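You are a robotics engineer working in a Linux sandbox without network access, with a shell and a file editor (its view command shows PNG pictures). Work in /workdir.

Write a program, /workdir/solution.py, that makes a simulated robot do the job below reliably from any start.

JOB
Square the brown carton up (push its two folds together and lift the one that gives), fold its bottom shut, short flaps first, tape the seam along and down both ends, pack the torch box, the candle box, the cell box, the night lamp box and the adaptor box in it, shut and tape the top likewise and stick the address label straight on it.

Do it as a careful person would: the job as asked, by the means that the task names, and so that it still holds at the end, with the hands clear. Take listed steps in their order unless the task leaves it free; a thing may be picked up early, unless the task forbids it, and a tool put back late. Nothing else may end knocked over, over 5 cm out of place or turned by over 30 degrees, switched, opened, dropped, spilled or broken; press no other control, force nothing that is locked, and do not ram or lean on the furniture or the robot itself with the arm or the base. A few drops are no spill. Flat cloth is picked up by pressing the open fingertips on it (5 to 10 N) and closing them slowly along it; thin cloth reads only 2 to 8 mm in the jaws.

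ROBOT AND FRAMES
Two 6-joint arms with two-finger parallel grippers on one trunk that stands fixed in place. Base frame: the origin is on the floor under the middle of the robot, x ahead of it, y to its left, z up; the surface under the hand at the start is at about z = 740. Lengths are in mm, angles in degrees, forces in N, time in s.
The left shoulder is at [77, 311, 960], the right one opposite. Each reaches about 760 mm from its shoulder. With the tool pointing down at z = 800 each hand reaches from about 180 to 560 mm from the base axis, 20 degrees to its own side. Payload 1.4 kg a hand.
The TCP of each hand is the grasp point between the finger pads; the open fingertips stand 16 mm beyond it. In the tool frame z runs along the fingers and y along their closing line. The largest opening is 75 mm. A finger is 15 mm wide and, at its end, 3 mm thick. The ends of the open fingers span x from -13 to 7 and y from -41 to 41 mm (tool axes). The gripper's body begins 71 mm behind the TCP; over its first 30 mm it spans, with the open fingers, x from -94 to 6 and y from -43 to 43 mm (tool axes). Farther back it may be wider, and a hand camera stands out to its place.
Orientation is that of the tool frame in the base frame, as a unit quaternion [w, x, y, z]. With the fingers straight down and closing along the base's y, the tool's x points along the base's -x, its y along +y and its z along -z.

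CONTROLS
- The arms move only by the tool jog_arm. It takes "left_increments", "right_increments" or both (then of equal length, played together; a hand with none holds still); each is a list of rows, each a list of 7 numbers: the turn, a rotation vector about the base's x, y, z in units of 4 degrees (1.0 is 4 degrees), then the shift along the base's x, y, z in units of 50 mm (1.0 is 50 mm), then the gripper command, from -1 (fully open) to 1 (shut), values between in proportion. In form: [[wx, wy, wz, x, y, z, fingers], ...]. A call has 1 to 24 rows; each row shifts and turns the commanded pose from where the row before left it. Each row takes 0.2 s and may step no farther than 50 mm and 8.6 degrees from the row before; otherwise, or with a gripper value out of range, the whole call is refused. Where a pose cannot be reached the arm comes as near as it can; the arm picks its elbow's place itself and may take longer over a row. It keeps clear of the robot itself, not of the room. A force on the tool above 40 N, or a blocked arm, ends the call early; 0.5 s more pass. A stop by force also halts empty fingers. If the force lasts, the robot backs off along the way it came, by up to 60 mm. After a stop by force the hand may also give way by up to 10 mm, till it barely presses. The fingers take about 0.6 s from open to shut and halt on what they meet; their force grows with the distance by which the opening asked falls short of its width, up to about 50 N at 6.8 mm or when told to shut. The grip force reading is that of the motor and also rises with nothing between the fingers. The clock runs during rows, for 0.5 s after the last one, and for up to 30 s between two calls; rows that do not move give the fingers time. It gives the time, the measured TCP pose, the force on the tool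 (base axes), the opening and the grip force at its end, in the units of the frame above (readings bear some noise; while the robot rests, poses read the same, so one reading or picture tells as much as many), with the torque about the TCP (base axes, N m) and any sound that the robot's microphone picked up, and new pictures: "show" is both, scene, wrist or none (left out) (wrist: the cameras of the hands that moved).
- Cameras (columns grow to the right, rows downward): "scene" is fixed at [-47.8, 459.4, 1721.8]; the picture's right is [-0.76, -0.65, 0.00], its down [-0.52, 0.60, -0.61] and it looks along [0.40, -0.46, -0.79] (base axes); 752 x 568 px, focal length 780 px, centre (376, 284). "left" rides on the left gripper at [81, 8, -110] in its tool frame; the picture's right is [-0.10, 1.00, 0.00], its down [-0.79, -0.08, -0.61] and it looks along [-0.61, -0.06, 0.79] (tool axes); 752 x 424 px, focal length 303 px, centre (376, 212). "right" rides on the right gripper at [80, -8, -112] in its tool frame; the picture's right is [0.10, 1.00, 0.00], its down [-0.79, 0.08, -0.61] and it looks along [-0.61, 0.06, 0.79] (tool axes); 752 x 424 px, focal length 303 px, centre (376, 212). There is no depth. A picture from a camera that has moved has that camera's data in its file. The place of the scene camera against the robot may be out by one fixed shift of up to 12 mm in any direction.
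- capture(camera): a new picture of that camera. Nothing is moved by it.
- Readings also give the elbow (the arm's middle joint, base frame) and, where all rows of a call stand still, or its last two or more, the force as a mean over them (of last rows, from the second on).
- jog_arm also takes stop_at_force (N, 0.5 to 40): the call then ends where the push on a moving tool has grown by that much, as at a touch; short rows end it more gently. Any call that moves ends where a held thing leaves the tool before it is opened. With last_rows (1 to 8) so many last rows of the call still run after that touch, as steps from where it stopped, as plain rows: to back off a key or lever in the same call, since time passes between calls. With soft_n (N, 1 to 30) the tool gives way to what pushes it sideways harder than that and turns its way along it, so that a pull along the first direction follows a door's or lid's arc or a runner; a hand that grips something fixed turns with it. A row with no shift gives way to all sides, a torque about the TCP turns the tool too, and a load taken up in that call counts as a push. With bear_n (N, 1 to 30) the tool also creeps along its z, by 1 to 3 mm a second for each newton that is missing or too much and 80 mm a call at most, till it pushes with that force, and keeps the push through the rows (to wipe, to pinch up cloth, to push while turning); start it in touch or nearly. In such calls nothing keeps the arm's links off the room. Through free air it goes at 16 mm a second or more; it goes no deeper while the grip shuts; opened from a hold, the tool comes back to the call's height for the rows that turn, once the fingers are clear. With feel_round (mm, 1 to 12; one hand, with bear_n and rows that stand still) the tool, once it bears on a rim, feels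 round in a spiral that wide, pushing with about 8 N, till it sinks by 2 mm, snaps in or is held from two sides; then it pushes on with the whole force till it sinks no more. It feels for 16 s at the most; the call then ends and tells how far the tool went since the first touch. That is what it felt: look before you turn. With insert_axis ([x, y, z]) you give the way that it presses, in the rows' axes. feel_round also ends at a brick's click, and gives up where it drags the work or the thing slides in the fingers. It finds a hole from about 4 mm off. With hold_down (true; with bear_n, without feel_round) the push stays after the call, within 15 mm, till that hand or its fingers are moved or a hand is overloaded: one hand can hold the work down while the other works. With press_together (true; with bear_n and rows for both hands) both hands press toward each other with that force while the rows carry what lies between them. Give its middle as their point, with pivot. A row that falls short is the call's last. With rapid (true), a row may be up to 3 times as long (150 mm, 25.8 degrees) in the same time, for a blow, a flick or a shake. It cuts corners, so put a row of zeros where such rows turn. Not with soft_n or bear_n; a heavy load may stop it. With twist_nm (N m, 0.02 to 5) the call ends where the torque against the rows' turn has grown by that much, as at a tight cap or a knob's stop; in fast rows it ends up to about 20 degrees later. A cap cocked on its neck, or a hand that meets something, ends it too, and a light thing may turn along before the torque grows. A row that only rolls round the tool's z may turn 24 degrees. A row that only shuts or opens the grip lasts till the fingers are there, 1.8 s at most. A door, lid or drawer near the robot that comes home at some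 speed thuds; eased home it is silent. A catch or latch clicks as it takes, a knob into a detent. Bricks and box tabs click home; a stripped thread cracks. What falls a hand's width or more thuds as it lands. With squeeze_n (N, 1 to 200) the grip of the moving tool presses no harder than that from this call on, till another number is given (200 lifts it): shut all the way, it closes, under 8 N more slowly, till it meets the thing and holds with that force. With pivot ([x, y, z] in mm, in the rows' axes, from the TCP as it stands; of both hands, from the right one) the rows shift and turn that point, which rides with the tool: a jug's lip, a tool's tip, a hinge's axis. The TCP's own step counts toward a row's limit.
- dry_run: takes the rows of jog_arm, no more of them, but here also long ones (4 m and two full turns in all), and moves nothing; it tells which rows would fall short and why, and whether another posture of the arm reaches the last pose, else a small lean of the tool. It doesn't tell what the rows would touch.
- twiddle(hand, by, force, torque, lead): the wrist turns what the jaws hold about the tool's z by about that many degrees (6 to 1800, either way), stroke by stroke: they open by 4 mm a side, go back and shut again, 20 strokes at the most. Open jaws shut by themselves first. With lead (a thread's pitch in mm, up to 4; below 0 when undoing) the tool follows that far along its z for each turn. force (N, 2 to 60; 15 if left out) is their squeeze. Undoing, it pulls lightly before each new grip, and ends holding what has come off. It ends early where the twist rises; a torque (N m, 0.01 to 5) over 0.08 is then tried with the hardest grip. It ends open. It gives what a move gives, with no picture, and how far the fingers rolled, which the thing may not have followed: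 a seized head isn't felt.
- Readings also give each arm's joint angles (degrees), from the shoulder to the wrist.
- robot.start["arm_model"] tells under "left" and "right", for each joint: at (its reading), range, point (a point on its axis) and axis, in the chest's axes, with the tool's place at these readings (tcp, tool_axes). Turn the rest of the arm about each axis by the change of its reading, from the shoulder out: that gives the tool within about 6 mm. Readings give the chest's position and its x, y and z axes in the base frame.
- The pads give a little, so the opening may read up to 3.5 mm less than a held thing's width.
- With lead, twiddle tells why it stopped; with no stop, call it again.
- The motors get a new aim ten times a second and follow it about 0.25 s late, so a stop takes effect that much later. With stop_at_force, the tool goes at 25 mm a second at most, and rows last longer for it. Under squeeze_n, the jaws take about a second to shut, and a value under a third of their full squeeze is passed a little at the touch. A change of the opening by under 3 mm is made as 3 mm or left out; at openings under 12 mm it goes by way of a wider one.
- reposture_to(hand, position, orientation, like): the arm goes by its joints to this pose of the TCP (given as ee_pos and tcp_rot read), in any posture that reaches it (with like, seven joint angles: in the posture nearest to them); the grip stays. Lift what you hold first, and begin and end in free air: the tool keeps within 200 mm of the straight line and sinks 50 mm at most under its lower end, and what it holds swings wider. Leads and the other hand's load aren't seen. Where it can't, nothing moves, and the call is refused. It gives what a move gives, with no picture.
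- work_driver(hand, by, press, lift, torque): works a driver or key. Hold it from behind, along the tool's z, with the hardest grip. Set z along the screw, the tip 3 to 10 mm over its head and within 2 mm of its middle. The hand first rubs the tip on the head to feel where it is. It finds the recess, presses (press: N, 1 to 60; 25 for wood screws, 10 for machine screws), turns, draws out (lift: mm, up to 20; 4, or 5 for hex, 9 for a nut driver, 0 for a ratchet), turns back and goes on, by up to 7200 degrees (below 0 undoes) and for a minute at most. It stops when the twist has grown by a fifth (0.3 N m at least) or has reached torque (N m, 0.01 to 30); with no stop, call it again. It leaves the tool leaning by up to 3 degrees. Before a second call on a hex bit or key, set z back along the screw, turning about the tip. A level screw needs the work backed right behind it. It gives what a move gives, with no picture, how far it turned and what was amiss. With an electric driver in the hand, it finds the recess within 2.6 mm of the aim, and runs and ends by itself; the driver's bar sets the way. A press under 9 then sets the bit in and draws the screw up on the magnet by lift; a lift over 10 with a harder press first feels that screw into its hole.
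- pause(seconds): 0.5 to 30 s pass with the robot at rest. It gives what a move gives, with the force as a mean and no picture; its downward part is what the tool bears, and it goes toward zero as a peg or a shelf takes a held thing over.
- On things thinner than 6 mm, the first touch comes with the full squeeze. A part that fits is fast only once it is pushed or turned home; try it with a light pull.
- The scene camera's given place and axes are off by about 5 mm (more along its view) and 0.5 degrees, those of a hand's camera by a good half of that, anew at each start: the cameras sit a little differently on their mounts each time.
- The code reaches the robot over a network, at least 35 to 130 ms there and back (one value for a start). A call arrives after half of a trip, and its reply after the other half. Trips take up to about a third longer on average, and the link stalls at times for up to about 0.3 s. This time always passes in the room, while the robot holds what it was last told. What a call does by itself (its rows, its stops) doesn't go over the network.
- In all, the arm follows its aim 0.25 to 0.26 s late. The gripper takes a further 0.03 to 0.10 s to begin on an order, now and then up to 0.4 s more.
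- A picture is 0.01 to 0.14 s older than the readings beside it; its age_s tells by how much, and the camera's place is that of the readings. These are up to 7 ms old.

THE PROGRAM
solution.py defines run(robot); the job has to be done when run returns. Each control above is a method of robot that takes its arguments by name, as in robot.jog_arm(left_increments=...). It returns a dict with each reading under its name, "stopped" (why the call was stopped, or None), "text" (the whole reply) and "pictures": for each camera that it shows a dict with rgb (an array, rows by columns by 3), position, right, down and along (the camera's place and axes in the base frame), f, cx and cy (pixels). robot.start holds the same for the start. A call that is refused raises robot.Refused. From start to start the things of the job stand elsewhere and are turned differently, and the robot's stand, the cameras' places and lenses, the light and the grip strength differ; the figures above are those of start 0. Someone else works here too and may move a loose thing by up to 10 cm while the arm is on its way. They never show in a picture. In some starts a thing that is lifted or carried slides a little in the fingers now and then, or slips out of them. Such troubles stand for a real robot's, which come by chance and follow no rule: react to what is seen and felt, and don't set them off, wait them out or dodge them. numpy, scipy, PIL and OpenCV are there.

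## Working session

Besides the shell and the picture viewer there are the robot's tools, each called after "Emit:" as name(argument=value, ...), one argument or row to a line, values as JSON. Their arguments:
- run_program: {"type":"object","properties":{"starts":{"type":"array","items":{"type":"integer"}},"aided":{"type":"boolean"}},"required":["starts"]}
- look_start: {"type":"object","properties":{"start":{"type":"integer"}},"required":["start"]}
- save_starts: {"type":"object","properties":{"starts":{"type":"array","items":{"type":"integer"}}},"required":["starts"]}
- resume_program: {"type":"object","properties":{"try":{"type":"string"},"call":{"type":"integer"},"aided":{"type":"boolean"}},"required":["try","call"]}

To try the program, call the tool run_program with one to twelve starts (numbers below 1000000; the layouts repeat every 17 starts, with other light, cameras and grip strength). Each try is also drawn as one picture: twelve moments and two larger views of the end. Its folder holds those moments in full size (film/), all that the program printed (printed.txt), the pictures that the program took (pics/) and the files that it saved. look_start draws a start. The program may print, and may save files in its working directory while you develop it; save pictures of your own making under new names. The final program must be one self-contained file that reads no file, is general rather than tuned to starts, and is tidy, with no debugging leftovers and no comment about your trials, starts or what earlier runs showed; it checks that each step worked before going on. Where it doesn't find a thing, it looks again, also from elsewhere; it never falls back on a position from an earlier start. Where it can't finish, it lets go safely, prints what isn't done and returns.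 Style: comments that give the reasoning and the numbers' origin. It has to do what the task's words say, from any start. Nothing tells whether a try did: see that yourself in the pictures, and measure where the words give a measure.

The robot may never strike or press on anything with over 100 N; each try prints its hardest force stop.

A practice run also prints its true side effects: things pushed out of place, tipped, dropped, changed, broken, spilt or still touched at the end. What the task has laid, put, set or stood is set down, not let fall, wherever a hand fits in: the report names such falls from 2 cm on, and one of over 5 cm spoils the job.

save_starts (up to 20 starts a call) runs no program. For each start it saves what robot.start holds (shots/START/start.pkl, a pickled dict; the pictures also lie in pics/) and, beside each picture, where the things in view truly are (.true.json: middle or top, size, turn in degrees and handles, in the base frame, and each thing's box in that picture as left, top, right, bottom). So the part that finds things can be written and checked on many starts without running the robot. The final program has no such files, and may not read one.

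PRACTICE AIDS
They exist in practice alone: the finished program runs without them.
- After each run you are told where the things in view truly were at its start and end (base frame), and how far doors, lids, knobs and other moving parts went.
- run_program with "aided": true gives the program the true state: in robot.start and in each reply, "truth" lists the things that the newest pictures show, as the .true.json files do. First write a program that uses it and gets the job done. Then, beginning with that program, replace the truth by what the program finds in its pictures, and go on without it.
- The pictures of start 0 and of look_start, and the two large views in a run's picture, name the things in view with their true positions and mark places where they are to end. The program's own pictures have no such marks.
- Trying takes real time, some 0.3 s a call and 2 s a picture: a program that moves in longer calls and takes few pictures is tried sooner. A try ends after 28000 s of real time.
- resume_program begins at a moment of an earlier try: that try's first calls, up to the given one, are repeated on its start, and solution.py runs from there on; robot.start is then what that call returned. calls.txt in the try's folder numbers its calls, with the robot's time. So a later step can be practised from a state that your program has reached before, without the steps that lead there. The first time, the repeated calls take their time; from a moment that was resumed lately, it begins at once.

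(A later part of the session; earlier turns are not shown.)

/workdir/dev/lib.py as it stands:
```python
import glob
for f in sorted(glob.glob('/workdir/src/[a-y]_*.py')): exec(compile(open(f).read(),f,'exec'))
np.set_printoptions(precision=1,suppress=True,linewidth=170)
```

```bash
cd /workdir && cat src/i_tape.py src/z_run.py && cat dev/dbg.py dev/build.py
```

```text
# ---------------------------------------------------------------------------------------------
# Taping. The gun is drawn toward the robot: up the far wall, along the seam, down the near wall.
# A stage of that stroke is the roller's middle (along the seam, above the top) and the gun's pitch.
# ---------------------------------------------------------------------------------------------

TOP = DEPTH / 2 + 2                             # the shut flaps' outer face, from the middle
END = LENGTH / 2 + CARD + ROLLER_RADIUS         # the roller's middle when it touches an end wall
TIP_BACK = 110.0                                # the carton is drawn back by this as it tips over
# The handle is held next to the roll, near the gun's balance point. The arm can make the stroke
# only with its camera over the roll, but can't turn that far to a gun that points away from it.
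PLAIN_GRIP = shift(45, 0, -2) @ DOWN
WORK_GRIP = PLAIN_GRIP @ rz(180)
APPROACH = [(END + 25, 70, 85), (END + 25, 0, 85), (END + 12, -47, 85)]
ROUND_FAR_EDGE = [(END + 2, -12, 85), (END + 2, 12, 80), (104, 18, 75)]
SEAM = [(104, 72), (80, 72), (60, 72), (20, 62), (-25, 55), (-60, 55), (-85, 50), (-103, 45)]
ROUND_NEAR_EDGE = [(-103, 16, 45), (-END - 10, 16, 45), (-END - 12, -22, 45)]
TEAR_OFF = [(-END - 25, -45, 56), (-END - 35, 20, 75), (-END - 35, 60, 75), (-END - 35, 100, 75)]


def gun_pose(top, along, height, pitch):
    return top @ shift(along, 0, height) @ ry(pitch) @ rx(90) @ shift(-ROLLER)


def work_place(bot, shape):
    """Where to stand a carton of this shape, so that it can be folded and taped; and balls that
    fill the room which it needs there."""
    level, shut = origin(grounded(shape, np.eye(4)))[2], shape.folded(range(4), 90)
    fixed, gun = bot.blocks("carton", *BOXES), fill(gun_at(inverse(WORK_GRIP)).blocks(), 45)
    on_flaps = level > TABLE + DEPTH
    room = [block((0, 0, 0), (LENGTH + 20, WIDTH + 20, 40)),
            block((130, 0, 0), (110, WIDTH + 10, 40)) if on_flaps else block((0, 0, 20), (LENGTH + 90, 70, 40))]
    room = move_balls(raised(TABLE + 20 - level), fill(room, 40))

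    def poses(rows):
        return shift(rows[..., 0], rows[..., 1], level) @ rz(rows[..., 2])

    def risk(rows):
        at = poses(rows)
        # Both arms reach all four flaps best in the middle, with the seam running ahead and right.
        total = 0.1 * (((rows - (420, 0, -32)) / (60, 50, 12)) ** 2).sum(-1) + crowding(bot, move_balls(at, room))
        total = total + nearness(bot.table_margin(place_all(at, 0.7 * corners(shape.blocks()))), 6)
        for hand, tool in (("right", shift(105, 0, 125) @ rx(30)), ("left", shift(45, 0, 0) @ ry(-25))):
            total = total + 0.3 * nearness(bot.arm[hand].joints(at @ tool @ DOWN)[1] + 90 * (on_flaps and hand == "left"), 10)
        for stage in APPROACH + [(60, 12, 72), (-60, 12, 55), (-END, -50, 45)] + TEAR_OFF[::3]:
            tool = gun_pose(at @ raised(TOP), *stage) @ WORK_GRIP
            total = total + bot.risk({"right": tool}, HANDLE[1], fixed, shut.but(pose=at).blocks(),
                                     {"right": gun}, alone=True, margin=4)
        return total

    goal = poses(choose(risk, (300, -150, -60), (520, 150, -10), "stand the carton"))
    return goal, move_balls(goal, room)


def cleared_place(bot, shape):
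    goal, room = work_place(bot, shape)
    make_room(bot, room)
    return goal


def pick_gun(bot, grip):
    """Take the gun by its handle and lift it. It must have been looked at."""
    right = bot.arm["right"]
    bot.hover("right", "gun", lambda gun: raised(55) @ gun.pose @ grip)
    tool = bot.things["gun"].pose @ grip
    bot.settle({"right": tool})
    if abs(bot.fingers("right", 0) - HANDLE[1]) > 6:
        raise Trouble("the gun's handle was missed")
    bot.things["gun"].pose = tool @ shift(0, origin(inverse(tool) @ right.pose)[1], 0) @ inverse(grip)
    bot.take("right", "gun", (vec(0, 0, GUN_WEIGHT), place(inverse(grip), GUN_BALANCE)))
    bot.move({"right": raised(45) @ tool}, speed=60, learn=0.7)


def put_gun(bot, pose):
    """Lay the gun down at this pose. The table takes its weight before the fingers open."""
    right = bot.arm["right"]
    tool = pose @ inverse(right.held.pose)
    bot.travel("right", raised(45) @ tool, 150)
    bot.settle({"right": raised(12) @ tool})
    bot.move({"right": tool}, speed=40)
    right.weight = NO_PUSH
    bot.relax("right")
    bot.move({"right": tool}, speed=40)
    bot.release("right")
    bot.things["gun"].pose = levelled(bot.things["gun"].pose, GUN_LEVEL)
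    bot.move({"right": raised(65) @ tool}, speed=150)


def parking_place(bot, grips):
    """A place for the held gun, out of the carton's way, where the hand can take each of the grips."""
    blocks, gun = bot.blocks(), fill(gun_at(np.eye(4)).blocks(), 45)
    carton, label = bot.things["carton"], bot.things["feeder"].pose
    needed = [(carton.pose @ shift(30, 0, 0), vec(170, 110, 150)), (label @ shift(-80, 0, 0), vec(60, 40, 80))]

    def poses(rows):
        return shift(rows[..., 0], rows[..., 1], GUN_LEVEL) @ rz(rows[..., 2])

    def risk(rows):
        at = poses(rows)
        balls = move_balls(at, gun)
        total = nearness(gaps(balls, blocks).min(-1) - 5, 6) + 0.3 * nearness(gaps(balls, needed).min(-1), 30)
        return total + nearness(bot.table_margin(place_all(at, vec([50, 130, 235], 0, 0))), 10) + sum(
            bot.risk({"right": at @ grip}, FULL_OPENING, blocks, alone=True) for grip in grips)

    return poses(choose(risk, (240, -640, -140), (520, -150, 120), "lay the gun down", 900))


def take_gun(bot):
    """Take the gun for work, first turning it on the table if the wrist can't turn to it."""
    gun = bot.look("gun", ["right"])
    if bot.gun_home is None or bot.risk({"right": gun.pose @ WORK_GRIP}, FULL_OPENING, bot.blocks("gun")) > 1.5:
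        pick_gun(bot, PLAIN_GRIP)
        if bot.gun_home is None:
            bot.gun_home = bot.picked_from
        put_gun(bot, parking_place(bot, (PLAIN_GRIP, WORK_GRIP)))
    pick_gun(bot, WORK_GRIP)


def return_gun(bot, attempt):
    gun = bot.look("gun", ["right"])
    if bot.risk({"right": gun.pose @ PLAIN_GRIP}, FULL_OPENING, bot.blocks("gun")) > 1.5:
        pick_gun(bot, WORK_GRIP)
        put_gun(bot, parking_place(bot, (PLAIN_GRIP, WORK_GRIP)))
    pick_gun(bot, PLAIN_GRIP)
    put_gun(bot, bot.gun_home)
    bot.glance("gun", ["right", "scene"])
    if norm(place(bot.things["gun"].pose, ROLL) - place(bot.gun_home, ROLL)) > 20:
        raise Trouble("the gun is not back in its place")


class Stroke:
    """One strip of tape over the carton's upper seam."""

    def __init__(self, bot):
        self.bot, self.arm, self.drag = bot, bot.arm["right"], 2.0
        self.top = levelled(bot.things["carton"].pose) @ raised(TOP)

    def tool(self, *stage):
        return gun_pose(self.top, *stage) @ inverse(self.arm.held.pose)

    def roller(self):
        return place(inverse(self.top) @ self.arm.pose @ self.arm.held.pose, ROLLER)

    def go(self, stages, ahead=0.0, down=0.0, learn=0.0):
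        push = rotate(self.top, (ahead, 0, -down)), place(self.arm.held.pose, ROLLER)
        self.bot.move({"right": [self.tool(*stage) for stage in stages]}, {"right": push}, 60, learn)
        log("   ", stages[-1], self.roller().round(), self.bot.heard[-40:])  # DEBUG

    def roll_seam(self, stages):
        """Roll with 8 N, pulling harder where the unwinding tape holds the gun back."""
        for along, pitch in stages:
            self.go([(along, ROLLER_RADIUS, pitch)], -self.drag, 8)
            self.drag = np.clip(self.drag + 0.12 * (self.roller()[0] - along), -2, 6)

    def plan_hold(self, low, high, opening, stages):
        """How the left hand bears on the top, clear of the gun at these stages.
        A row is its place (along, across), its tilt, its turn, its lean and its roll."""
        bot, walls = self.bot, self.bot.things["carton"].folded(range(4), 90).blocks()

        def touch(row, height=0):
            attitude = self.top @ rx(-row[..., 2]) @ rz(row[..., 3]) @ ry(-row[..., 4]) @ rz(row[..., 5]) @ DOWN
            return touching(attitude, place(self.top, vec(row[..., 0], row[..., 1], height)), DOWNWARD, opening)

        def risk(rows):
            return 0.02 * ((rows[:, 2:5] / 40) ** 2).sum(-1) + sum(
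                bot.risk({"left": touch(rows)[0], "right": self.tool(*stage)}, {"left": opening, "right": HANDLE[1]},
                         bot.blocks("carton"), walls, {"right": self.arm.load}) for stage in stages)

        return partial(touch, choose(risk, low, high, "hold the carton"))

    def run(self):
        bot, left = self.bot, self.bot.arm["left"]
        bot.travel("right", self.tool(*APPROACH[0]), 150)
        bot.check_hold("right", CAMERA_ERRORS)
        self.go(APPROACH[1:2], learn=0.9)
        # The left fingers press one long flap down each. Their 20 N also keep the carton from sliding.
        hold = self.plan_hold((-75, 0, 0, -35, 10, 0), (-40, 0, 0, 35, 50, 0), FULL_OPENING,
                              [APPROACH[2], (60, 12, 72)])
        bot.travel("left", hold(75)[0], opening=FULL_OPENING)
        bot.settle({"left": hold(58)[0]}, 2.5)
        for height, force in ((35, 5), (18, 10), (0, 20)):
            bot.press("left", hold(height), force)
        log("  hold", place(inverse(self.top) @ left.pose, hold(0)[1])); peek(bot)  # DEBUG
        if place(inverse(self.top) @ left.pose, hold(0)[1])[2] > 12:
            raise Trouble("the flaps won't go down")
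        bot.things["carton"].flaps[UPPER] = 90
        self.start_tape()
        self.go(ROUND_FAR_EDGE)     # under load the soft wrist would shoot over the edge
        self.roll_seam(SEAM[:3])
        peek(bot)  # DEBUG
        # Now the roller holds the flaps, and the left hand moves aside to let it pass.
        bot.move({"left": hold(30)[0]}, speed=150)
        hold = self.plan_hold((-20, 55, 0, 0, 0, -90), (80, 55, 55, 0, 45, 90), 0,
                              [(60, 12, 72), (-40, 12, 55), (-END, -45, 45)])
        bot.travel("left", hold(25)[0], opening=0)
        for force in (0, 20):
            bot.press("left", hold(0), force)
        peek(bot)  # DEBUG
        self.roll_seam(SEAM[3:])
        peek(bot)  # DEBUG
        self.go(ROUND_NEAR_EDGE, learn=1)
        for height in (-20, -35, -50):
            self.go([(-END, height, 45)], 4)
        peek(bot)  # DEBUG
        self.tear_off()
        bot.move({"left": hold(40)[0]}, speed=150)

    def start_tape(self):
        """Roll up the far wall. The tape is heard to unwind only if its end has stuck."""
        for force in (4, 5, 6.5):
            self.go(APPROACH[2:], learn=1)
            self.bot.heard = ""
            for height in (-47, -29, -12):
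                self.go([(END, height, 85)], -force)
            if "rip" in self.bot.heard:
                return
            self.go([(END + 12, -12, 85)])
        raise Trouble("the tape does not stick")

    def tear_off(self):
        self.bot.heard = ""
        for stage in TEAR_OFF:
            self.go([stage])
        if "snap" not in self.bot.heard:
            self.go([(-END - 50, 130, 85)])


def tape_seam(bot, attempt):
    take_gun(bot)
    bot.look("carton", ["left"], carton_freedom(3, 10))
    Stroke(bot).run()
    bot.rest("left")
    put_gun(bot, parking_place(bot, (PLAIN_GRIP, WORK_GRIP)))


# ---------------------------------------------------------------------------------------------
# The job.
# ---------------------------------------------------------------------------------------------

STEPS = [("squaring the carton", square_up, 5), ("standing it up", stand_up, 3),
         ("folding its bottom", fold_bottom, 3), ("taping its bottom", tape_seam, 3),
         ("turning it over", turn_over, 3),
         *[("packing the " + name, partial(pack_box, name), 4) for name in BOXES],
         ("folding its top", fold_top, 3), ("taping its top", tape_seam, 3),
         ("putting the gun back", return_gun, 3), ("sticking the label on", stick_label, 3)]


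def let_go(bot):
    """After a trouble: lay down what is still held, and take both hands out of the work."""
    for hand, arm in bot.arm.items():
        if arm.held and arm.width > 8:
            if arm.holds == "gun":
                put_gun(bot, bot.picked_from)
            else:
                bot.travel(hand, raised(45) @ bot.picked_from @ inverse(arm.held.pose), 150)
                put_box(bot, hand, bot.picked_from, FULL_OPENING)
        elif arm.held:      # it has slipped out, and lies somewhere below
            name = arm.holds
            bot.release(hand)
            bot.things[name].pose = levelled(bot.things[name].pose, origin(bot.picked_from)[2])
        elif arm.width > arm.opening + 1:
            bot.fingers(hand, min(arm.width + 25, FULL_OPENING))
        bot.relax(hand)
        bot.move({hand: [arm.pose, raised(25) @ arm.pose @ raised(-35)]})
    bot.rest(*HANDS)


def perform(bot, step, attempts):
    """Each step begins by looking, so it can be begun again from wherever it went wrong."""
    for attempt in range(attempts):
        try:
            return step(bot, attempt)
        except Trouble as trouble:
            log("!! TROUBLE", trouble); peek(bot)  # DEBUG
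            let_go(bot)
            if attempt == attempts - 1:
                raise


def run(robot):
    bot, left_to_do = Watcher(robot), list(STEPS)
    try:
        perform(bot, Watcher.survey, 3)
        while left_to_do:
            perform(bot, *left_to_do[0][1:])
            left_to_do.pop(0)
        bot.rest(*HANDS)
    except (Trouble, robot.Refused) as trouble:
        print("Stopped: %s. Not done: %s." % (trouble, "; ".join(name for name, *_ in left_to_do) or "nothing"))
import pickle, builtins, base64, time, traceback, sys
np.set_printoptions(precision=1, suppress=True, linewidth=200)
def log(*a):
    with open('out.txt','a') as f: builtins.print(*[round(float(x),1) if isinstance(x,(float,np.floating)) else x for x in a],file=f)
def truth(rep): return {t['name']:t for t in rep.get('truth',[])}
def brief(T):
    o=[]
    for n,t in sorted(T.items()):
        if 'carton' not in n or 'leaflet' in n or 'inside' in n: continue
        if 'now' in t: o.append('' if abs(t['now'])<1.5 or 'back wall' in n else ''.join(w[0] for w in n.split()[2:])+f"={t['now']:.0f}")
        else: o.append(f"{[int(v) for v in t['centre']]} yaw {t.get('yaw')} tilt {t.get('tilt')}")
    return ' '.join(filter(None,o))
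class Spy:
    """counts calls, logs unusual reply lines"""
    def __init__(s,r,n=0): s.r=r;s.n=n;s.start=r.start;s.Refused=r.Refused;s.T=truth(r.start);s.t=r.start.get('time',0);s.G=np.eye(4);s.last={k:v for k,v in r.start.items() if k.startswith(('left_','right_'))}
    def __getattr__(s,name):
        def f(**k):
            try: rep=getattr(s.r,name)(**k)
            except s.Refused as e: s.n+=1;log('  >> REFUSED',s.n,name,str(e)[:200]);raise
            s.n+=1;s.T.update(truth(rep));s.t=rep.get('time',s.t)
            if name=='capture':
                with open('shots.pkl','ab') as f: pickle.dump(dict(n=s.n,camera=k['camera'],truth=truth(rep),last=s.last,pic={a:b for a,b in rep.get('pictures',{}).get(k['camera'],{}).items() if a!='rgb'}),f)
            else:
                s.last={k:v for k,v in rep.items() if k.startswith(('left_','right_'))}
                for l in rep['text'].split('\n'):
                    if l and not l.startswith(('left_','right_','chest','time','left joints allow','right joints allow','truth','stops so')): log('  >>',s.n,l[:200])
            return rep
        return f
def peek(bot,*cams):
    for c in cams or ('scene',): bot.robot.capture(camera=c)
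    log('   #%d'%bot.robot.n,brief(bot.robot.T))
def judge(bot,name,thing):
    T=bot.robot.T;G=bot.robot.G;o=['   see #%d %s %.2f'%(bot.robot.n,name,thing.proof)]
    if name=='carton':
        o+=[origin(thing.pose).round(),heading(thing.pose),'c',thing.corner,thing.flaps[0].round()]
        if 'brown carton' in T: o+=['err',min((place(G@thing.wall(s),(CARD/2,0,0))-T['brown carton']['centre'] for s in (LEFT,RIGHT)),key=norm).round(),'|',brief(T)]
    else:
        t=T.get({'gun':'red tape gun','feeder':'address label'}.get(name,name));o+=[origin(thing.pose).round(),heading(thing.pose)]
        if t: o+=['err',(place(G@thing.pose,(93.3,17.5,0) if name=='gun' else (0,0,0))-t['centre']).round(),wrap(heading(G@thing.pose)-t['yaw'],90),'tilt',t.get('tilt')]
    log(*o)
def state(bot):
    th=lambda t:None if t is None else (type(t).__name__,vars(t))
    return dict(things={n:th(t) for n,t in bot.things.items()},cams={n:vars(c) for n,c in bot.cameras.items()},G=bot.robot.G,
        arms={h:dict({k:v for k,v in vars(a).items() if k not in('ideal',)},held=th(a.held)) for h,a in bot.arm.items()},
        rest={k:v for k,v in vars(bot).items() if k not in('robot','arm','things','cameras','reply')},n=bot.robot.n)
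def restore(bot,S):
    def th(t):
        if t is None: return None
        o=object.__new__(globals()[t[0]]);vars(o).update(t[1]);return o
    bot.things={n:th(t) for n,t in S['things'].items()};vars(bot).update(S['rest']);bot.robot.G=S['G'];bot.robot.n=S['n']
    for n,c in S['cams'].items(): vars(bot.cameras[n]).update(c)
    for h,a in S['arms'].items(): vars(bot.arm[h]).update(a,held=th(a['held']))
def explain(risk,row):
    g=globals();old=g['nearness'];o=[]
    def spy(gap,scale):
        v=old(gap,scale)
        if np.max(v)>.1:
            n=sys._getframe(1).f_code.co_name
            o.append(f"{ {('<genexpr>',2):'finger',('<genexpr>',4):'palm',('<genexpr>',7):'arm',('<genexpr>',5):'load',('risk',3):'joint',('risk',5):'pair'}.get((n,scale),n+str(scale))}:{np.min(gap):.0f}")
        if sys._getframe(1).f_code.co_name=='risk' and scale==3: o.insert(len(o)-(np.max(v)>.1),'|')
        return v
    g['nearness']=spy;risk(row[None]);g['nearness']=old;log('     why',*o)
#--
_glance=Watcher.glance
def glance(bot,name,cameras,*a,**k):
    with open('glances.pkl','ab') as f: pickle.dump((bot.robot.n,name,tuple(cameras),state(bot)),f)
    return _glance(bot,name,cameras,*a,**k)
Watcher.glance=glance
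def debug_run(robot,first=0,last=99,S=None,tries=9):
    spy=Spy(robot);t0=time.process_time();end='all done'
    if S:
        a=Motion.anchor;Motion.anchor=lambda *a:None;bot=Watcher(spy);Motion.anchor=a;restore(bot,pickle.loads(base64.b64decode(S)))
    else: bot=Watcher(spy)
    k=-1;name='survey'
    try:
        if not S:
            perform(bot,Watcher.survey,3);t=spy.T.get('brown carton')
            if t:
                c=Carton(np.eye(4),2.);P=shift(*t['centre'][:2],TABLE+CARD)@rz(t['yaw']+90)@np.array([[0,0,-1,0],[-1,0,0,0],[0,1,0,0],[0,0,0,1.]])@shift(-origin(c.wall(RIGHT)))
                spy.G=P@inverse(bot.things['carton'].pose)
            log('gauge',origin(spy.G),heading(spy.G),*[a.offset for a in bot.arm.values()])
            for n,t in bot.things.items(): judge(bot,n,t)
        for k,(name,step,n) in list(enumerate(STEPS))[first:last]:
            log('== %d %s call %d t=%.0f cpu=%.0f'%(k,name,spy.n,spy.t,time.process_time()-t0));pickle.dump(state(bot),open('state_%d.pkl'%k,'wb'))
            perform(bot,step,min(n,tries))
        pickle.dump(state(bot),open('state_%d.pkl'%(k+1),'wb'));log('== end call %d t=%.0f cpu=%.0f'%(spy.n,spy.t,time.process_time()-t0))
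        bot.rest(*HANDS)
    except (Trouble,robot.Refused) as e: end='%d %s: %s'%(k,name,e)
    except Exception: end=traceback.format_exc()[-900:]
    peek(bot);log('END',end)
"""python dev/build.py final | debug [--to K] [--tries N] [--resume RUN K] [extra.py]"""
import sys,glob,re,base64,pickle
A=sys.argv[1:];src=''.join(open(f).read() for f in sorted(glob.glob('/workdir/src/[a-z]_*.py')))
def opt(k,d): return A[A.index(k)+1] if k in A else d
if A[0]=='final': src=''.join(l for l in src.splitlines(True) if '# DEBUG' not in l)
else:
    S=None;first=0
    if '--resume' in A:
        run,first=A[A.index('--resume')+1:][:2];b=open(f'/workdir/runs/{run}/state_{first}.pkl','rb').read();S=base64.b64encode(b);print('resume at call',pickle.loads(b)['n'])
    src+='\n'+open('/workdir/dev/dbg.py').read()+f"\ndef run(robot): debug_run(robot,{first},{opt('--to',99)},{S!r},{opt('--tries',9)})\n"
    for a in A:
        if a.endswith('.py'): src+=open('/workdir/dev/'+a).read()
compile(src,'s','exec');open('/workdir/solution.py','w').write(src)
```

```bash
cd /workdir && cat src/g_watch.py src/d_things.py && cat dev/sim.py dev/o.sh
```

```text
# ---------------------------------------------------------------------------------------------
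# Keeping track of things. All are found once; each is measured again just before it is touched.
# ---------------------------------------------------------------------------------------------

# Joint angles from which a hand sees the table. Each joint varies widely, so its error shows.
SURVEY = ((-10, 0, 75, 75, 100, -65), (10, 15, 60, 70, 85, -95), (60, -15, 120, 65, 130, -90),
          (65, 15, 85, 70, 120, -100), (65, 0, 100, 70, 145, 0), (45, 10, 70, 75, 80, 75),
          (65, 20, 75, 55, 105, 105), (0, 20, 95, 45, 30, 100), (-20, -5, 105, 55, 25, 90))
REST = (-15, -10, 90, 70, 90, 0)        # high up and to the side
# Until the table has been seen, the arms keep above all that could stand on it or beside it.
UNSEEN = [block((500, 0, 790), (700, 1600, 120)), block((760, 0, 880), (400, 1600, 280)),
          block((500, 720, 830), (700, 400, 200)), block((500, -780, 850), (700, 400, 300))]
SLIDES = vec(50, 50, 0, 0, 0, 20)       # how a thing on the table may differ from what is expected
PROVEN = 0.7                            # a wrongly placed outline meets edges along 0.6 of it at most


def carton_freedom(corner=6.0, flaps=6.0, tilt=0.7):
    return np.r_[50, 50, 2 * tilt, tilt, tilt, 20, corner, np.broadcast_to(flaps, 4), [4 * tilt] * 4]


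FLAT = carton_freedom(0, 0, 0)


class Watcher(Planner):
    """A planner that learns from pictures where the things are."""

    def __init__(self, robot):
        super().__init__(robot)
        self.cameras = {name: Camera(name) for name in CAMERA_ERRORS}

    def view(self, name):
        view = View(self.cameras[name], self.robot.capture(camera=name)["pictures"][name], self.arm)
        self.cameras[name].mount = view.mount
        return view

    def rest(self, *hands):
        for hand in hands:
            if np.abs(self.arm[hand].q - REST).max() > 5:
                self.travel(hand, self.arm[hand].tool_pose(REST))

    def table_margin(self, points, pose=None):
        """How far all of the points lie inside the table's edges."""
        local = place_all(inverse(self.things["table"].pose if pose is None else pose), points)
        return (TABLE_SIZE / 2 - np.abs(local))[..., :2].min((-1, -2))

    def tour(self, again):
        self.things = {"unseen": Thing(np.eye(4), UNSEEN)}
        self.rest(*HANDS)
        views = []
        for hand in HANDS:
            for q in SURVEY:
                self.travel(hand, self.arm[hand].tool_pose(q + again * vec(-8, -3, -2, 0, -8, 0)), opening=0)
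                views.append(self.view(hand))
            self.rest(hand)
        return views + [self.view("scene")]

    def calibrate(self, names, views, reaches):
        """Measure these things together with the errors of the arms and cameras."""
        things = fit([self.things[name] for name in names], [FLAT] + [SLIDES] * (len(names) - 1),
                     views, self.blocks("table", *names), reaches, calibrate=True)
        self.things.update(zip(names, things))
        for hand, arm in self.arm.items():
            errors = self.cameras[hand].errors
            arm.base, arm.offset = Linkage(hand, errors[BASE]).base, errors[JOINTS]

    def find_table(self, views):
        """The wall behind it and the floor before it are greyish too, so its edges decide."""
        points = corners(self.things["carton"].blocks())

        def possible(poses):    # under the carton, and in front of the robot's foot
            return (self.table_margin(points, poses) > -20) & (origin(poses)[..., 0] - TABLE_SIZE[0] / 2 > 90)

        def best(tables):
            return max((fit([table], [SLIDES], views, BODY, (20, 5))[0] for table in tables), key=lambda t: t.proof)

        table = best(find(table_at(shift(570, y, TABLE)), views, (170, 120), 6, possible) for y in (-280, -100, 80))
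        poses = table.pose @ shift(np.arange(-420, 421, 35), 0, 0)
        self.things["table"] = best([table] + [table.but(pose=pose) for pose in poses if possible(pose)])

    def survey(self, attempt=0):
        """Find everything. The flat carton, large and of known size, serves as a calibration chart."""
        views = self.tour(attempt)
        for camera in self.cameras.values():
            camera.grey = np.median(np.vstack([v.table_shades() for v in views if v.camera is camera]), 0)
        flat = Carton(np.eye(4)).lying(shift(400, 0, TABLE), 2.0)
        self.things = {"carton": find(flat, views, (220, 300), 60)}
        self.calibrate(["carton"], views, (60, 25, 8, 4))
        self.find_table(views)
        table = self.things["table"].pose @ shift(0, 0, -TABLE)
        wanted = {"gun": gun_at(table @ shift(0, 0, GUN_LEVEL)),
                  "feeder": feeder_at(table @ shift(0, 0, LABEL_LEVEL)),
                  "board": board_at(table @ shift(0, 0, BOARD_LEVEL))}
        wanted.update({name: box_at(name, table @ shift(0, 0, TABLE + size[2] / 2))
                       for name, size in BOXES.items()})
        for name, thing in wanted.items():
            self.things[name] = self.locate(name, [thing], views, SLIDES, TABLE_SIZE[:2] / 2,
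                                            90 if name in BOXES else 45)
        self.calibrate(["carton"] + [name for name in ("gun", "feeder", *BOXES)
                                     if self.things[name].proof > PROVEN], views, (6, 4))
        missing = [name for name, thing in self.things.items() if thing.proof < PROVEN and name != "table"]
        if missing:
            raise Trouble("not found: " + ", ".join(missing))

    def locate(self, name, guesses, views, freedom, reach, turn):
        """The best fitting of the guesses, taken as they are or moved to where their colour shows."""
        others, found, tried = self.blocks(name, "table"), [], []

        def untried(poses):
            return gaps(vec(*origin(poses).T, 0), others + tried) > 10

        def proof():
            return max([thing.proof for thing in found], default=0)

        for guess in guesses:
            if np.max(reach) < 200 and proof() < 0.85:
                found += fit([guess], [freedom], views, others, (20, 7, 4))
        for enough in (0.85, 0.75, PROVEN, PROVEN):
            spots = []
            for guess in guesses:
                if proof() < enough:
                    rough = find(guess, views, reach, turn, untried)
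                    found += fit([rough], [freedom], views, others, (30, 10, 4))
                    spots.append(block(origin(rough.pose), (30, 30, 30)))
            tried += spots
        return max(found, key=lambda thing: thing.proof)

    def in_sight(self, hand, tools, opening, points, blocks):
        """The share of the points that the hand's camera would see from each of the tool poses."""
        mount = self.cameras[hand].mount
        eyes = origin(tools @ mount)[..., None, :]
        rays, distances = unit(points - eyes), norm(points - eyes)
        local = rays @ (tools @ mount)[..., :3, :3]
        seen = (np.abs(local[..., :2]) < local[..., 2:] * (1.1, 0.62)).all(-1)    # the picture's edges
        seen &= depth_along(eyes, rays, blocks) > distances
        other = sparse(self.balls(OTHER[hand])) + (0, 0, 0, 15)
        for balls in (move_balls(tools, hand_balls(opening)[:-7] + (0, 0, 0, 4)), other):
            centres = balls[..., :3] - eyes
            along = rays @ np.swapaxes(centres, -1, -2)
            aside = (norm(centres) ** 2 - balls[..., 3] ** 2)[..., None, :] - along**2
            seen &= ~((aside < 0) & (along > 0) & (along < distances[..., None])).any(-1)
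        return seen.mean(-1)

    def face(self, hand, points, hiding, distance, elsewhere=False):
        """Take a hand to where its camera sees the points, from about that far."""
        arm, blocks, middle = self.arm[hand], self.blocks(), points.mean(0)
        mount = self.cameras[hand].mount
        bearing, eye = atan2(*(middle - origin(arm.base))[1::-1]), origin(arm.pose @ mount)

        def tools(rows):
            swing, lean, roll, across, down, far = np.moveaxis(rows, -1, 0)
            target = place(mount, unit(vec(across, down, 1)) * far[..., None] * distance)
            return shift(middle) @ rz(bearing + swing) @ ry(-lean) @ DOWN @ rz(roll) @ shift(-target)

        def risk(rows):
            poses = tools(rows)
            sight = unit(middle - origin(poses @ mount))
            # Seen aslant and from the hand's own side, walls and flaps show their height.
            cost = 2 * (1 - self.in_sight(hand, poses, 0, points, hiding))
            cost += norm(sight - unit(vec(0.45, 0.5 * MIRROR[hand], -0.75))) ** 2
            cost += 0.3 * (rows[:, 5] - 1) ** 2 + 0.03 * norm(arm.joints(poses)[0] - arm.q) / 60
            cost += elsewhere * np.exp(-norm(origin(poses @ mount) - eye) / 100)
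            return 0.15 * cost + self.risk({hand: poses}, 0, blocks, margin=25)

        row = choose(risk, (-70, -10, -110, -0.8, -0.55, 0.7), (70, 80, 110, 0.8, 0.1, 1.4), "look", 300, 6)
        log("  view", hand, "%.2f" % self.in_sight(hand, tools(row), 0, points, hiding), origin(tools(row) @ mount) - middle, arm.joints(tools(row))[0].round())  # DEBUG
        self.travel(hand, tools(row), opening=0)

    def glance(self, name, cameras, freedom=SLIDES, guesses=(), reach=130, turn=45):
        """Measure a thing from where the cameras are now. False if it doesn't show well enough."""
        views = [self.view(camera) for camera in cameras]
        thing = self.locate(name, [self.things[name], *guesses], views, freedom, reach, turn)
        good = thing.proof > PROVEN and thing.doubt[:2].max() < 3
        judge(self, name, thing)  # DEBUG
        if good:
            self.things[name] = thing
        return good

    def hover(self, hand, name, pose_for, opening=FULL_OPENING):
        """Go to a pose next to a thing, and make sure that nobody has moved it meanwhile."""
        before = self.things[name]
        self.travel(hand, pose_for(before), opening=opening)
        if not self.glance(name, [hand, "scene"]):
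            raise Trouble("the %s is not where it was" % name)
        if norm(corners(self.things[name].blocks()) - corners(before.blocks())).max() > 15:
            raise Trouble("the %s has been moved" % name)

    def check_hold(self, hand, cameras):
        """Measure how the held thing sits in the fingers, where it may have slid."""
        arm, views = self.arm[hand], [self.view(camera) for camera in cameras]
        thing, = fit([arm.held.but(pose=arm.pose @ arm.held.pose)], [np.repeat([5, 4], 3)], views,
                     self.blocks("table"), (20, 8, 4))
        log("  held", arm.holds, origin(inverse(arm.pose @ arm.held.pose) @ thing.pose), rotation_vector(inverse(arm.pose @ arm.held.pose) @ thing.pose), "%.2f" % thing.proof); judge(self, arm.holds, thing)  # DEBUG
        if thing.proof > PROVEN:
            arm.held.pose = inverse(arm.pose) @ thing.pose

    def look(self, name, hands, freedom=SLIDES, guesses=()):
        """Go and measure a thing. If it isn't where it should be, look from elsewhere and wider."""
        thing, hiding = self.things[name], self.blocks(name, "table")
        points = np.random.default_rng(0).permutation(corners(thing.blocks()))[:24]
        distance = 160 + 0.7 * norm(np.ptp(points, axis=0))
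        for again in range(4):
            for hand in hands:
                self.face(hand, points, hiding, distance + 50 * again, elsewhere=again > 0)
            if self.glance(name, (*hands, "scene"), freedom, guesses, 130 + 60 * again**2, 45 + 45 * again):
                return self.things[name]
        raise Trouble("the %s can't be found" % name)


# ---------------------------------------------------------------------------------------------
# The things of the job, each made of blocks. Their sizes are those of the real things.
# ---------------------------------------------------------------------------------------------

TABLE, TABLE_SIZE = 740.0, vec(700, 930, 1)
LENGTH, WIDTH, DEPTH, FLAP, CARD = 220.0, 150.0, 102.0, 75.0, 3.5   # from crease to crease
FAR, LEFT, NEAR, RIGHT = range(4)       # the carton's sides, counted round its z from its +x
UPPER, LOWER = range(2)
BOXES = {"torch box": (125, 38, 38), "candle box": (130, 46, 30), "cell box": (68, 48, 24),
         "night lamp box": (75, 50, 40), "adaptor box": (66, 50, 40)}
BOX_COLOURS = dict(zip(BOXES, ("black", "white", "orange", "blue", "green")))
LABEL, LABEL_LEVEL = vec(114, 76, 0.3), TABLE + 75
BOARD_LEAN, BOARD_LEVEL = 30.0, TABLE + 133

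# The tape gun lies on its side. Its origin is the middle of the handle; x runs toward the roller.
GUN_LEVEL = TABLE + 29
HANDLE = vec(128, 19.5, 31)
ROLL, ROLL_RADIUS, HUB_RADIUS = vec(129.3, 26.3, 0), 54.0, 37.0
ROLLER, ROLLER_RADIUS = vec(234.2, -33.2, 0), 12.0
GUN_WEIGHT, GUN_BALANCE = 4.0, vec(135, 15, 0)


def block(middle, size):
    return shift(middle), vec(*size) / 2


# The robot's own deck, mast and arm mounts, which it refuses to touch.
BODY = [block((0, 0, 832), (330, 900, 66)), block((0, 0, 1300), (80, 80, 900)),
        block((60, 300, 930), (100, 100, 120)), block((60, -300, 930), (100, 100, 120))]


class Thing:
    """A rigid thing, made of the blocks `parts`. In a picture it is found by its `marks` and
    measured by the outline of its `skin`, both lists of (colour, block), and by its `rims`, which
    are circles (middle, radius)."""

    def __init__(self, pose, parts, skin=(), marks=(), rims=()):
        self.pose, self.parts, self.skin, self.marks, self.rims = pose, parts, skin, marks, rims

    def blocks(self):
        return [(self.pose @ pose, half) for pose, half in self.parts]

    def looks(self):
        return [(colour, (self.pose @ pose, half)) for colour, (pose, half) in self.skin]

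    def but(self, **changes):
        other = copy.deepcopy(self)
        vars(other).update(changes)
        return other

    def reframed(self, turn):
        """A single block, described in axes that are turned by right angles."""
        body = np.eye(4), np.abs(rotate(inverse(turn), self.parts[0][1]))
        return self.but(pose=self.pose @ turn, parts=[body], skin=[(self.skin[0][0], body)],
                        marks=[(self.marks[0][0], body)])

    def varied(self, by):
        """A copy, shifted (three numbers) and turned about its origin (three more)."""
        return self.but(pose=shift(origin(self.pose)) @ twist(by) @ shift(-origin(self.pose)) @ self.pose)


def box_at(name, pose):
    body = block((0, 0, 0), BOXES[name])
    colour = BOX_COLOURS[name]      # much else is black, so that box is known by its print
    return Thing(pose, [body], [(colour, body)], [("yellow" if colour == "black" else colour, body)])


def gun_at(pose):
    handle, hub = block((4, 0, 0), HANDLE), block(ROLL + (0, 0, 24), (52, 52, 2))
    roll = [(shift(ROLL) @ rz(angle), vec(47, 27, 28)) for angle in (0, 60, 120)]
    rims = [(middle + (0, 0, 25), radius)
            for middle, radius in ((ROLL, ROLL_RADIUS), (ROLL, HUB_RADIUS), (ROLLER, ROLLER_RADIUS))]
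    return Thing(pose, [handle, block(ROLLER + (-18, 10, 0), (60, 44, 56))] + roll,
                 [("red", handle)], [("red", handle), ("red", hub)], rims)


def feeder_at(pose):
    """The label feeder. Its origin is the middle of the label, which sticks out toward -x."""
    label, body = block((0, 0, 0), LABEL), block((32, 0, -38), (109, 113, 74))
    return Thing(pose, [label, body], [("white", label), ("black", body)])


def board_at(pose):
    """The leaflet that leans at the back of the table."""
    sheet = ry(BOARD_LEAN), vec(2, 420, 297) / 2
    return Thing(pose, [sheet], [("white", sheet)])


def table_at(pose):
    """The table's top. Its parts are the spaces to keep out of: the strip at its back where spares
    are kept, the wall behind it, and what stands on the benches to its left and right."""
    border = [b for s in (-1, 1) for b in (block((335 * s, 0, 0), (30, 930, 1)), block((0, 450 * s, 0), (700, 30, 1)))]
    return Thing(pose, [block((260, 0, 30), (180, 930, 60)), block((400, 0, 300), (100, 2000, 600)),
                        block((0, 700, 35), (700, 400, 70)), block((0, 840, 100), (700, 400, 200)),
                        block((230, 700, 130), (240, 440, 260)), block((50, -740, 125), (600, 400, 250))],
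                 [("grey", block((0, 0, 0), TABLE_SIZE))], [("grey", strip) for strip in border])


class Carton(Thing):
    """A tube of four walls with a flap at both ends of each.

    The origin is the tube's middle, z its axis and x the way of the seams. `corner` is the angle
    between the walls; `flaps[level, side]` is 0 in line with the wall and 90 when shut."""

    def __init__(self, pose, corner=90.0):
        super().__init__(pose, [])
        self.corner, self.flaps = corner, np.zeros((2, 4))

    def wall(self, side):
        """The frame on the middle of a wall's inner face, with x pointing outward."""
        half_turn = self.pose @ rz(180 * (side // 2))
        if side in (FAR, NEAR):
            return half_turn @ shift(LENGTH / 2, 0, 0) @ rz(self.corner - 90)
        return half_turn @ shift(vec(cos(self.corner), sin(self.corner), 0) * WIDTH / 2) @ rz(90)

    def flap(self, side, level=UPPER, angle=None):
        """The frame on a flap's crease, with z running up the flap."""
        angle = self.flaps[level, side] if angle is None else angle
        crease = DEPTH / 2 - (4 if side in (FAR, NEAR) else 0)    # short flaps lie under long ones
        return self.wall(side) @ rx(180 * level) @ shift(0, 0, crease) @ ry(-angle)

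    def panel(self, side, level=None):
        """The block of a wall or, given a level, of a flap."""
        span = WIDTH if side in (FAR, NEAR) else LENGTH
        if level is None:
            return self.wall(side) @ shift(CARD / 2, 0, 0), vec(CARD, span, DEPTH) / 2
        span -= 2 * CARD if side in (FAR, NEAR) else 0
        return self.flap(side, level) @ shift(CARD / 2, 0, FLAP / 2), vec(CARD, span, FLAP) / 2

    def blocks(self, without=()):
        return [self.panel(side, level) for side in range(4) for level in (None, UPPER, LOWER)
                if (side, level) not in without]

    def looks(self):
        return [("brown", panel) for panel in self.blocks()]

    def varied(self, by):
        """The seventh number changes the corner, and eight more change the flaps."""
        other = super().varied(by)
        other.corner, other.flaps = self.corner + by[6], self.flaps + np.reshape(by[7:], (2, 4))
        # The wall that it may be lying on stays where it is.
        other.pose = other.but(corner=self.corner).wall(RIGHT) @ inverse(other.wall(RIGHT)) @ other.pose
        return other

    def bed(self):
        """When it lies on a long wall: the frame on the table under that wall's middle, with the
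        upper flaps toward -x and the far wall toward -y."""
        return self.wall(RIGHT) @ shift(CARD, 0, 0) @ ry(-90) @ rz(180)

    def lying(self, bed, corner):
        other = self.but(pose=np.eye(4), corner=corner)
        return other.but(pose=bed @ inverse(other.bed()))

    def folded(self, sides, angle):
        other = self.but()
        other.flaps[UPPER, list(sides)] = angle
        return other


def fill(blocks, spacing):
    """Balls spread through the blocks, about `spacing` apart."""
    balls = []
    for pose, half in blocks:
        radius = np.clip(half.min(), 5, spacing / 2)
        inner = np.maximum(half - 0.7 * radius, 0) * (half > radius)
        grid = np.meshgrid(*[np.linspace(-i, i, int(np.ceil(2 * i / spacing)) + 1) for i in inner])
        balls.append(move_balls(pose, vec(*grid, radius).reshape(-1, 4)))
    return np.vstack(balls)


def corners(blocks):
    signs = vec(*np.meshgrid(*[(-1, 1)] * 3)).reshape(-1, 3)
    return np.concatenate([place_all(pose, signs * half) for pose, half in blocks], -2)


"""offline planning check: python dev/sim.py LAYOUT... [--to N] ; perfect robot, vision = expectation. log in /tmp/sim_N.txt"""
import sys,time,pickle,json,glob,traceback,builtins
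exec(open('/workdir/dev/lib.py').read());exec(compile(open('/workdir/src/z_run.py').read(),'z_run','exec'));exec(open('/workdir/dev/data.py').read());exec('def explain'+open('/workdir/dev/dbg.py').read().split('def explain')[1].split('\n#--')[0])
from multiprocessing import Pool
def log(*a): builtins.print(*[round(float(x),1) if isinstance(x,(float,np.floating)) else x for x in a],file=OUT,flush=True)
peek=judge=lambda *a,**k:None
class R:
    class Refused(Exception): pass
    def __init__(s,st): s.start=st;s.s={k:v for k,v in st.items() if k.startswith(('left_','right_'))};s.s.update(text='heard: rip snap',stopped=None);s.t=0;s.n=0;s.pics=0
    def jog_arm(s,**k):
        for h in HANDS:
            for r in k.get(h+'_increments',[]):
                assert norm(np.array(r[3:6]))<=1 and norm(np.array(r[:3]))*4<=8.6
                s.s[h+'_ee_pos']=np.array(s.s[h+'_ee_pos'])+np.array(r[3:6])*50;s.s[h+'_tcp_rot']=np.roll((Rotation.from_rotvec(np.array(r[:3])*4,degrees=True)*Rotation.from_quat(np.roll(s.s[h+'_tcp_rot'],-1))).as_quat(),1);n=len(k[h+'_increments'])
        s.t+=.6+.2*n;s.n+=1;return dict(s.s)
    def reposture_to(s,**k): return dict(s.s)
    def pause(s,seconds): s.t+=seconds;return dict(s.s)
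def pin_ledge(b,bed,row): b.move({"left":pin(bed,row,0,4)[0]});return 0
Arm.lead=lambda s,q,p:0*q
FRICTION*=0
class W(Watcher):
    def view(s,n): s.robot.pics+=1
    def glance(s,n,c,*a,**k): s.robot.pics+=len(c);return True
    def check_hold(s,h,c): s.robot.pics+=len(c)
    def read(s,r):
        super().read(r)
        for a in s.arm.values(): a.width=max(a.opening,getattr(a,'block',0))
    def fingers(s,h,o,*a,**k):
        f=sys._getframe(1);s.arm[h].block=0 if o else {'pick_gun':lambda:19,'pick_box':lambda:size_of(f.f_locals['box'])[1]}.get(f.f_code.co_name,lambda:1)()
        return super().fingers(h,o,*a,**k)
    def move(s,poses,*a,**k):
        for h,p in poses.items():
            q,m=s.arm[h].joints(np.reshape(p,(-1,4,4)))
            if m.min()<1: log('!! IK',sys._getframe(1).f_code.co_name,sys._getframe(1).f_lineno,h,q[m.argmin()],m.min())
        return super().move(poses,*a,**k)
def world(i):
    st=pickle.load(open(f'/workdir/shots/{i}/start.pkl','rb'));b=W(R(st))
    for h in HANDS: b.cameras[h].mount=View(b.cameras[h],st['pictures'][h],b.arm).mount
    P={n:t.pose for n,t in pickle.load(open(f'/tmp/040_start{i}.pkl','rb'))[0].items()} if not os.path.exists(f'/workdir/dev/lay/{i}.pkl') else pickle.load(open(f'/workdir/dev/lay/{i}.pkl','rb'))
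    b.things={n:Carton(p,2.) if n=='carton' else box_at(n,p) if n in BOXES else globals()[n+'_at'](p) for n,p in P.items()};return b
def opt(k,d): return int(sys.argv[sys.argv.index(k)+1]) if k in sys.argv else d
def one(i):
    global OUT;OUT=open(f'/tmp/sim_{i}.txt','w');t0=time.time();k0=opt('--from',0);b=pickle.load(open(f'/tmp/sim_{i}_{k0}.pkl','rb')) if k0 else world(i);end='ok'
    try:
        for k,(n,f,_) in list(enumerate(STEPS))[k0:opt('--to',99)]:
            log('==',k,n,'t=%.0f cpu=%.0f'%(b.robot.t,time.time()-t0));f(b,0);pickle.dump(b,open(f'/tmp/sim_{i}_{k+1}.pkl','wb'))
    except Trouble as e: end=f'{k} {n}: {e}'
    except Exception: end=traceback.format_exc()[-700:]
    L=open(f'/tmp/sim_{i}.txt').read().split('\n');bad=[re.sub(r'\[.*\]','',l).strip()[5:]+' ('+L[j+1].strip()[4:90]+')' if 'plan' in l else l[:90] for j,l in enumerate(L) if '!!' in l or ' risk ' in l and float(l.split()[-1])>opt('--over',8)/10]
    builtins.print(i,end,'sim %.0fs calls %d pics %d cpu %.0fs'%(b.robot.t,b.robot.n,b.robot.pics,time.time()-t0),*['\n     '+x for x in bad],flush=True)
import re
if __name__=='__main__': Pool(2).map(one,[int(a) for a in sys.argv[1].split(',')],1)
#!/bin/bash
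# dev/o.sh 45.5 [from-step [to-step]] : compact log
r=$(printf %03d ${1%.*})_start${1#*.}
awk -v a="${2:-0}" -v b="${3:-99}" '/^== [0-9]/{p=($2>=a && $2<=b)} p||/^END/' /workdir/runs/$r/out.txt | grep -v -e '^  view' -e 'why[ |]*$' | sed -E 's/ +/ /g; s/\[ /[/g; s/\. / /g; s/\.\]/]/g; s/\.0\b//g; s/ tilt 0//' | awk '{ if ($1 ~ /^#/) printf "%s", $0; else printf "\n%s", $0 }' | cut -c1-${W:-190}; echo
```

```bash
cd /workdir && export OMP_NUM_THREADS=1 OPENBLAS_NUM_THREADS=1 && ls /tmp/sim_*_2.pkl 2>/dev/null | head -20; timeout 500 python dev/sim.py 5,16 --to 3; grep -A1 "fold the flaps" /tmp/sim_5.txt /tmp/sim_16.txt | cut -c1-400; cat src/b_arm.py | sed -n 1,60p
```

```text
/tmp/sim_0_2.pkl
/tmp/sim_10_2.pkl
/tmp/sim_11_2.pkl
/tmp/sim_12_2.pkl
/tmp/sim_13_2.pkl
/tmp/sim_14_2.pkl
/tmp/sim_15_2.pkl
/tmp/sim_16_2.pkl
/tmp/sim_1_2.pkl
/tmp/sim_2_2.pkl
/tmp/sim_3_2.pkl
/tmp/sim_4_2.pkl
/tmp/sim_5_2.pkl
/tmp/sim_6_2.pkl
/tmp/sim_7_2.pkl
/tmp/sim_8_2.pkl
/tmp/sim_9_2.pkl
5 ok sim 183s calls 87 pics 18 cpu 20s 
     fold the flaps  risk 1.24 (| | | | | | risk0.05:0 | | palm:9 | | palm:9 risk2:4)
16 ok sim 179s calls 86 pics 18 cpu 20s 
     fold the flaps  risk 2.44 (| | joint:6 | | | | risk0.05:0 risk0.05:0 | | palm:7 | | finger:4 palm:7 risk2:2 risk0) 
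     !! IK leave_flaps 483 right [ 24.2  57.5  19.4  82.6  62.6 -31.4] -0.6
/tmp/sim_5.txt:  plan fold the flaps [28.  16.4 12.5  3.5  2.3 84.   1.1 19.1 14.7 40.  18.4  0.  43.3 -2.8] risk 1.24
/tmp/sim_5.txt-     why | | | | | | risk0.05:0 | | palm:9 | | palm:9 risk2:4
--
/tmp/sim_5.txt:  plan fold the flaps [ -3.4  50.  -24.3 -24.4  -1.3  12.9  -1.4  26.4  50.   11.7  11.7  24.   58.6  -1.1] risk 0.29
/tmp/sim_5.txt-    4 l [ 0. -0. -0.] 4.0 r [ 0. -0. -0.] 4.0
--
/tmp/sim_16.txt:  plan fold the flaps [ 27.6  12.2   3.9  -8.7 -24.  -72.9   1.9  16.   16.6  40.   22.7   9.4  27.7   1.2] risk 2.44
/tmp/sim_16.txt-     why | | joint:6 | | | | risk0.05:0 risk0.05:0 | | palm:7 | | finger:4 palm:7 risk2:2 risk0.05:0
--
/tmp/sim_16.txt:  plan fold the flaps [ 21.2  36.8 -27.3 -40.  -23.7  32.2   1.6  22.7  50.    6.5  22.6   0.2  20.8   3. ] risk 0.24
/tmp/sim_16.txt-    4 l [ 0.  0. -0.] 4.0 r [-0. -0.  0.] 4.0
# ---------------------------------------------------------------------------------------------
# The arms. Link lengths and ranges are those of robot.start["arm_model"]; its third joint never
# moves and is left out. The elbow stops at about 20 degrees, short of its listed range.
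# ---------------------------------------------------------------------------------------------

HANDS = ("left", "right")
OTHER = {"left": "right", "right": "left"}
MIRROR = {"left": -1.0, "right": 1.0}
ARM_BASE = {"left": vec(60, 300, 960), "right": vec(60, -300, 960)}
JOINT_LOW = vec(-148, -88, 20, -88, 2, -118)
JOINT_HIGH = vec(173, 118, 165, 88, 178, 118)
FLANGE = ry(90) @ shift(44, 0, 166.3)       # from the wrist's centre to the TCP
STIFFNESS = vec(80, 80, 80, 10, 10, 10)     # N m per radian: reported force over the joints' lag
DOWN = ry(180)                              # fingers down, camera on the robot's side
TIP = 16.0                                  # the fingertips lie this far beyond the TCP
FULL_OPENING = 75.0


def _row(start, end, count):
    return np.linspace(start, end, count)


# Balls (x, y, z, radius) that fill the hand, measured in pictures of one hand taken by the other.
# A finger is a wedge, straight on the camera's side; its y counts from its inner face.
FINGER = np.vstack([_row((7 - r, y, z, r), (back, y, z, r), count) for z, y, r, back, count in (
    (13.5, 1, 2.5, -5, 3), (7, 1.5, 3, -10, 3), (0, 2, 3.5, -15, 4), (-8, 3, 4, -21, 4),
    (-18, 4.5, 5.5, -29, 4), (-30, 6.5, 7, -40, 4), (-44, 9, 9.5, -62, 5), (-60, 11, 12, -81, 5))])
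PALM = np.vstack(
    [_row((x, -33, -79, 11), (x, 33, -79, 11), 4) for x in (-84, -44, -4)]      # finger rails
    + [_row((-44, 0, -105, 31), (-44, 0, -166, 31), 3), [(-78, 0, -95, 17)],    # motors
       _row((-6, 0, -122, 8), (64, 0, -120, 8), 6), [(86, 0, -117, 21)]])       # stalk and camera
ARM = ((1, _row((0, 0, 90, 35), (0, 0, 264, 45), 4)),                           # (link, its balls)
       (2, _row((40, 0, 50, 36), (245, 0, 60, 36), 6)),
       (3, np.array([(76, 0, 58, 38), (33, 0, 28, 36)], float)))


def hand_balls(opening):
    finger = FINGER + [0, opening / 2, 0, 0]
    return np.vstack([finger, finger * [1, -1, 1, 1], PALM])


def move_balls(pose, balls):
    centres = place_all(pose, balls[:, :3])
    return np.concatenate([centres, np.broadcast_to(balls[:, 3:], centres.shape[:-1] + (1,))], -1)


def gaps(balls, blocks):
    """For each ball, its distance from the nearest block. A block is (pose, half sizes)."""
    centres, nearest = balls[..., :3].astype(np.float32), np.float32(500)
    for pose, half in blocks:
        pose = pose.astype(np.float32)
        d = np.abs((centres - origin(pose)[..., None, :]) @ pose[..., :3, :3]) - np.float32(half)
        x, y, z = np.moveaxis(d, -1, 0)
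        outside = np.sqrt(np.maximum(x, 0) ** 2 + np.maximum(y, 0) ** 2 + np.maximum(z, 0) ** 2)
        nearest = np.minimum(nearest, outside + np.minimum(np.maximum(np.maximum(x, y), z), 0))
    return nearest - balls[..., 3]


def gap_between(a, b):
    """The distance between two sets of balls."""
```

```bash
cd /workdir && python dev/build.py debug --to 5 --tries 1 --resume 045_start5 2 && sed -n 125,131p runs/045_start5/calls.txt | cut -c1-150
```

```text
resume at call 128
125 196.7 s jog_arm
126 196.7 s capture
127 196.8 s capture
128 196.9 s capture
129 202.4 s jog_arm
130 206.0 s jog_arm
131 209.4 s jog_arm
```

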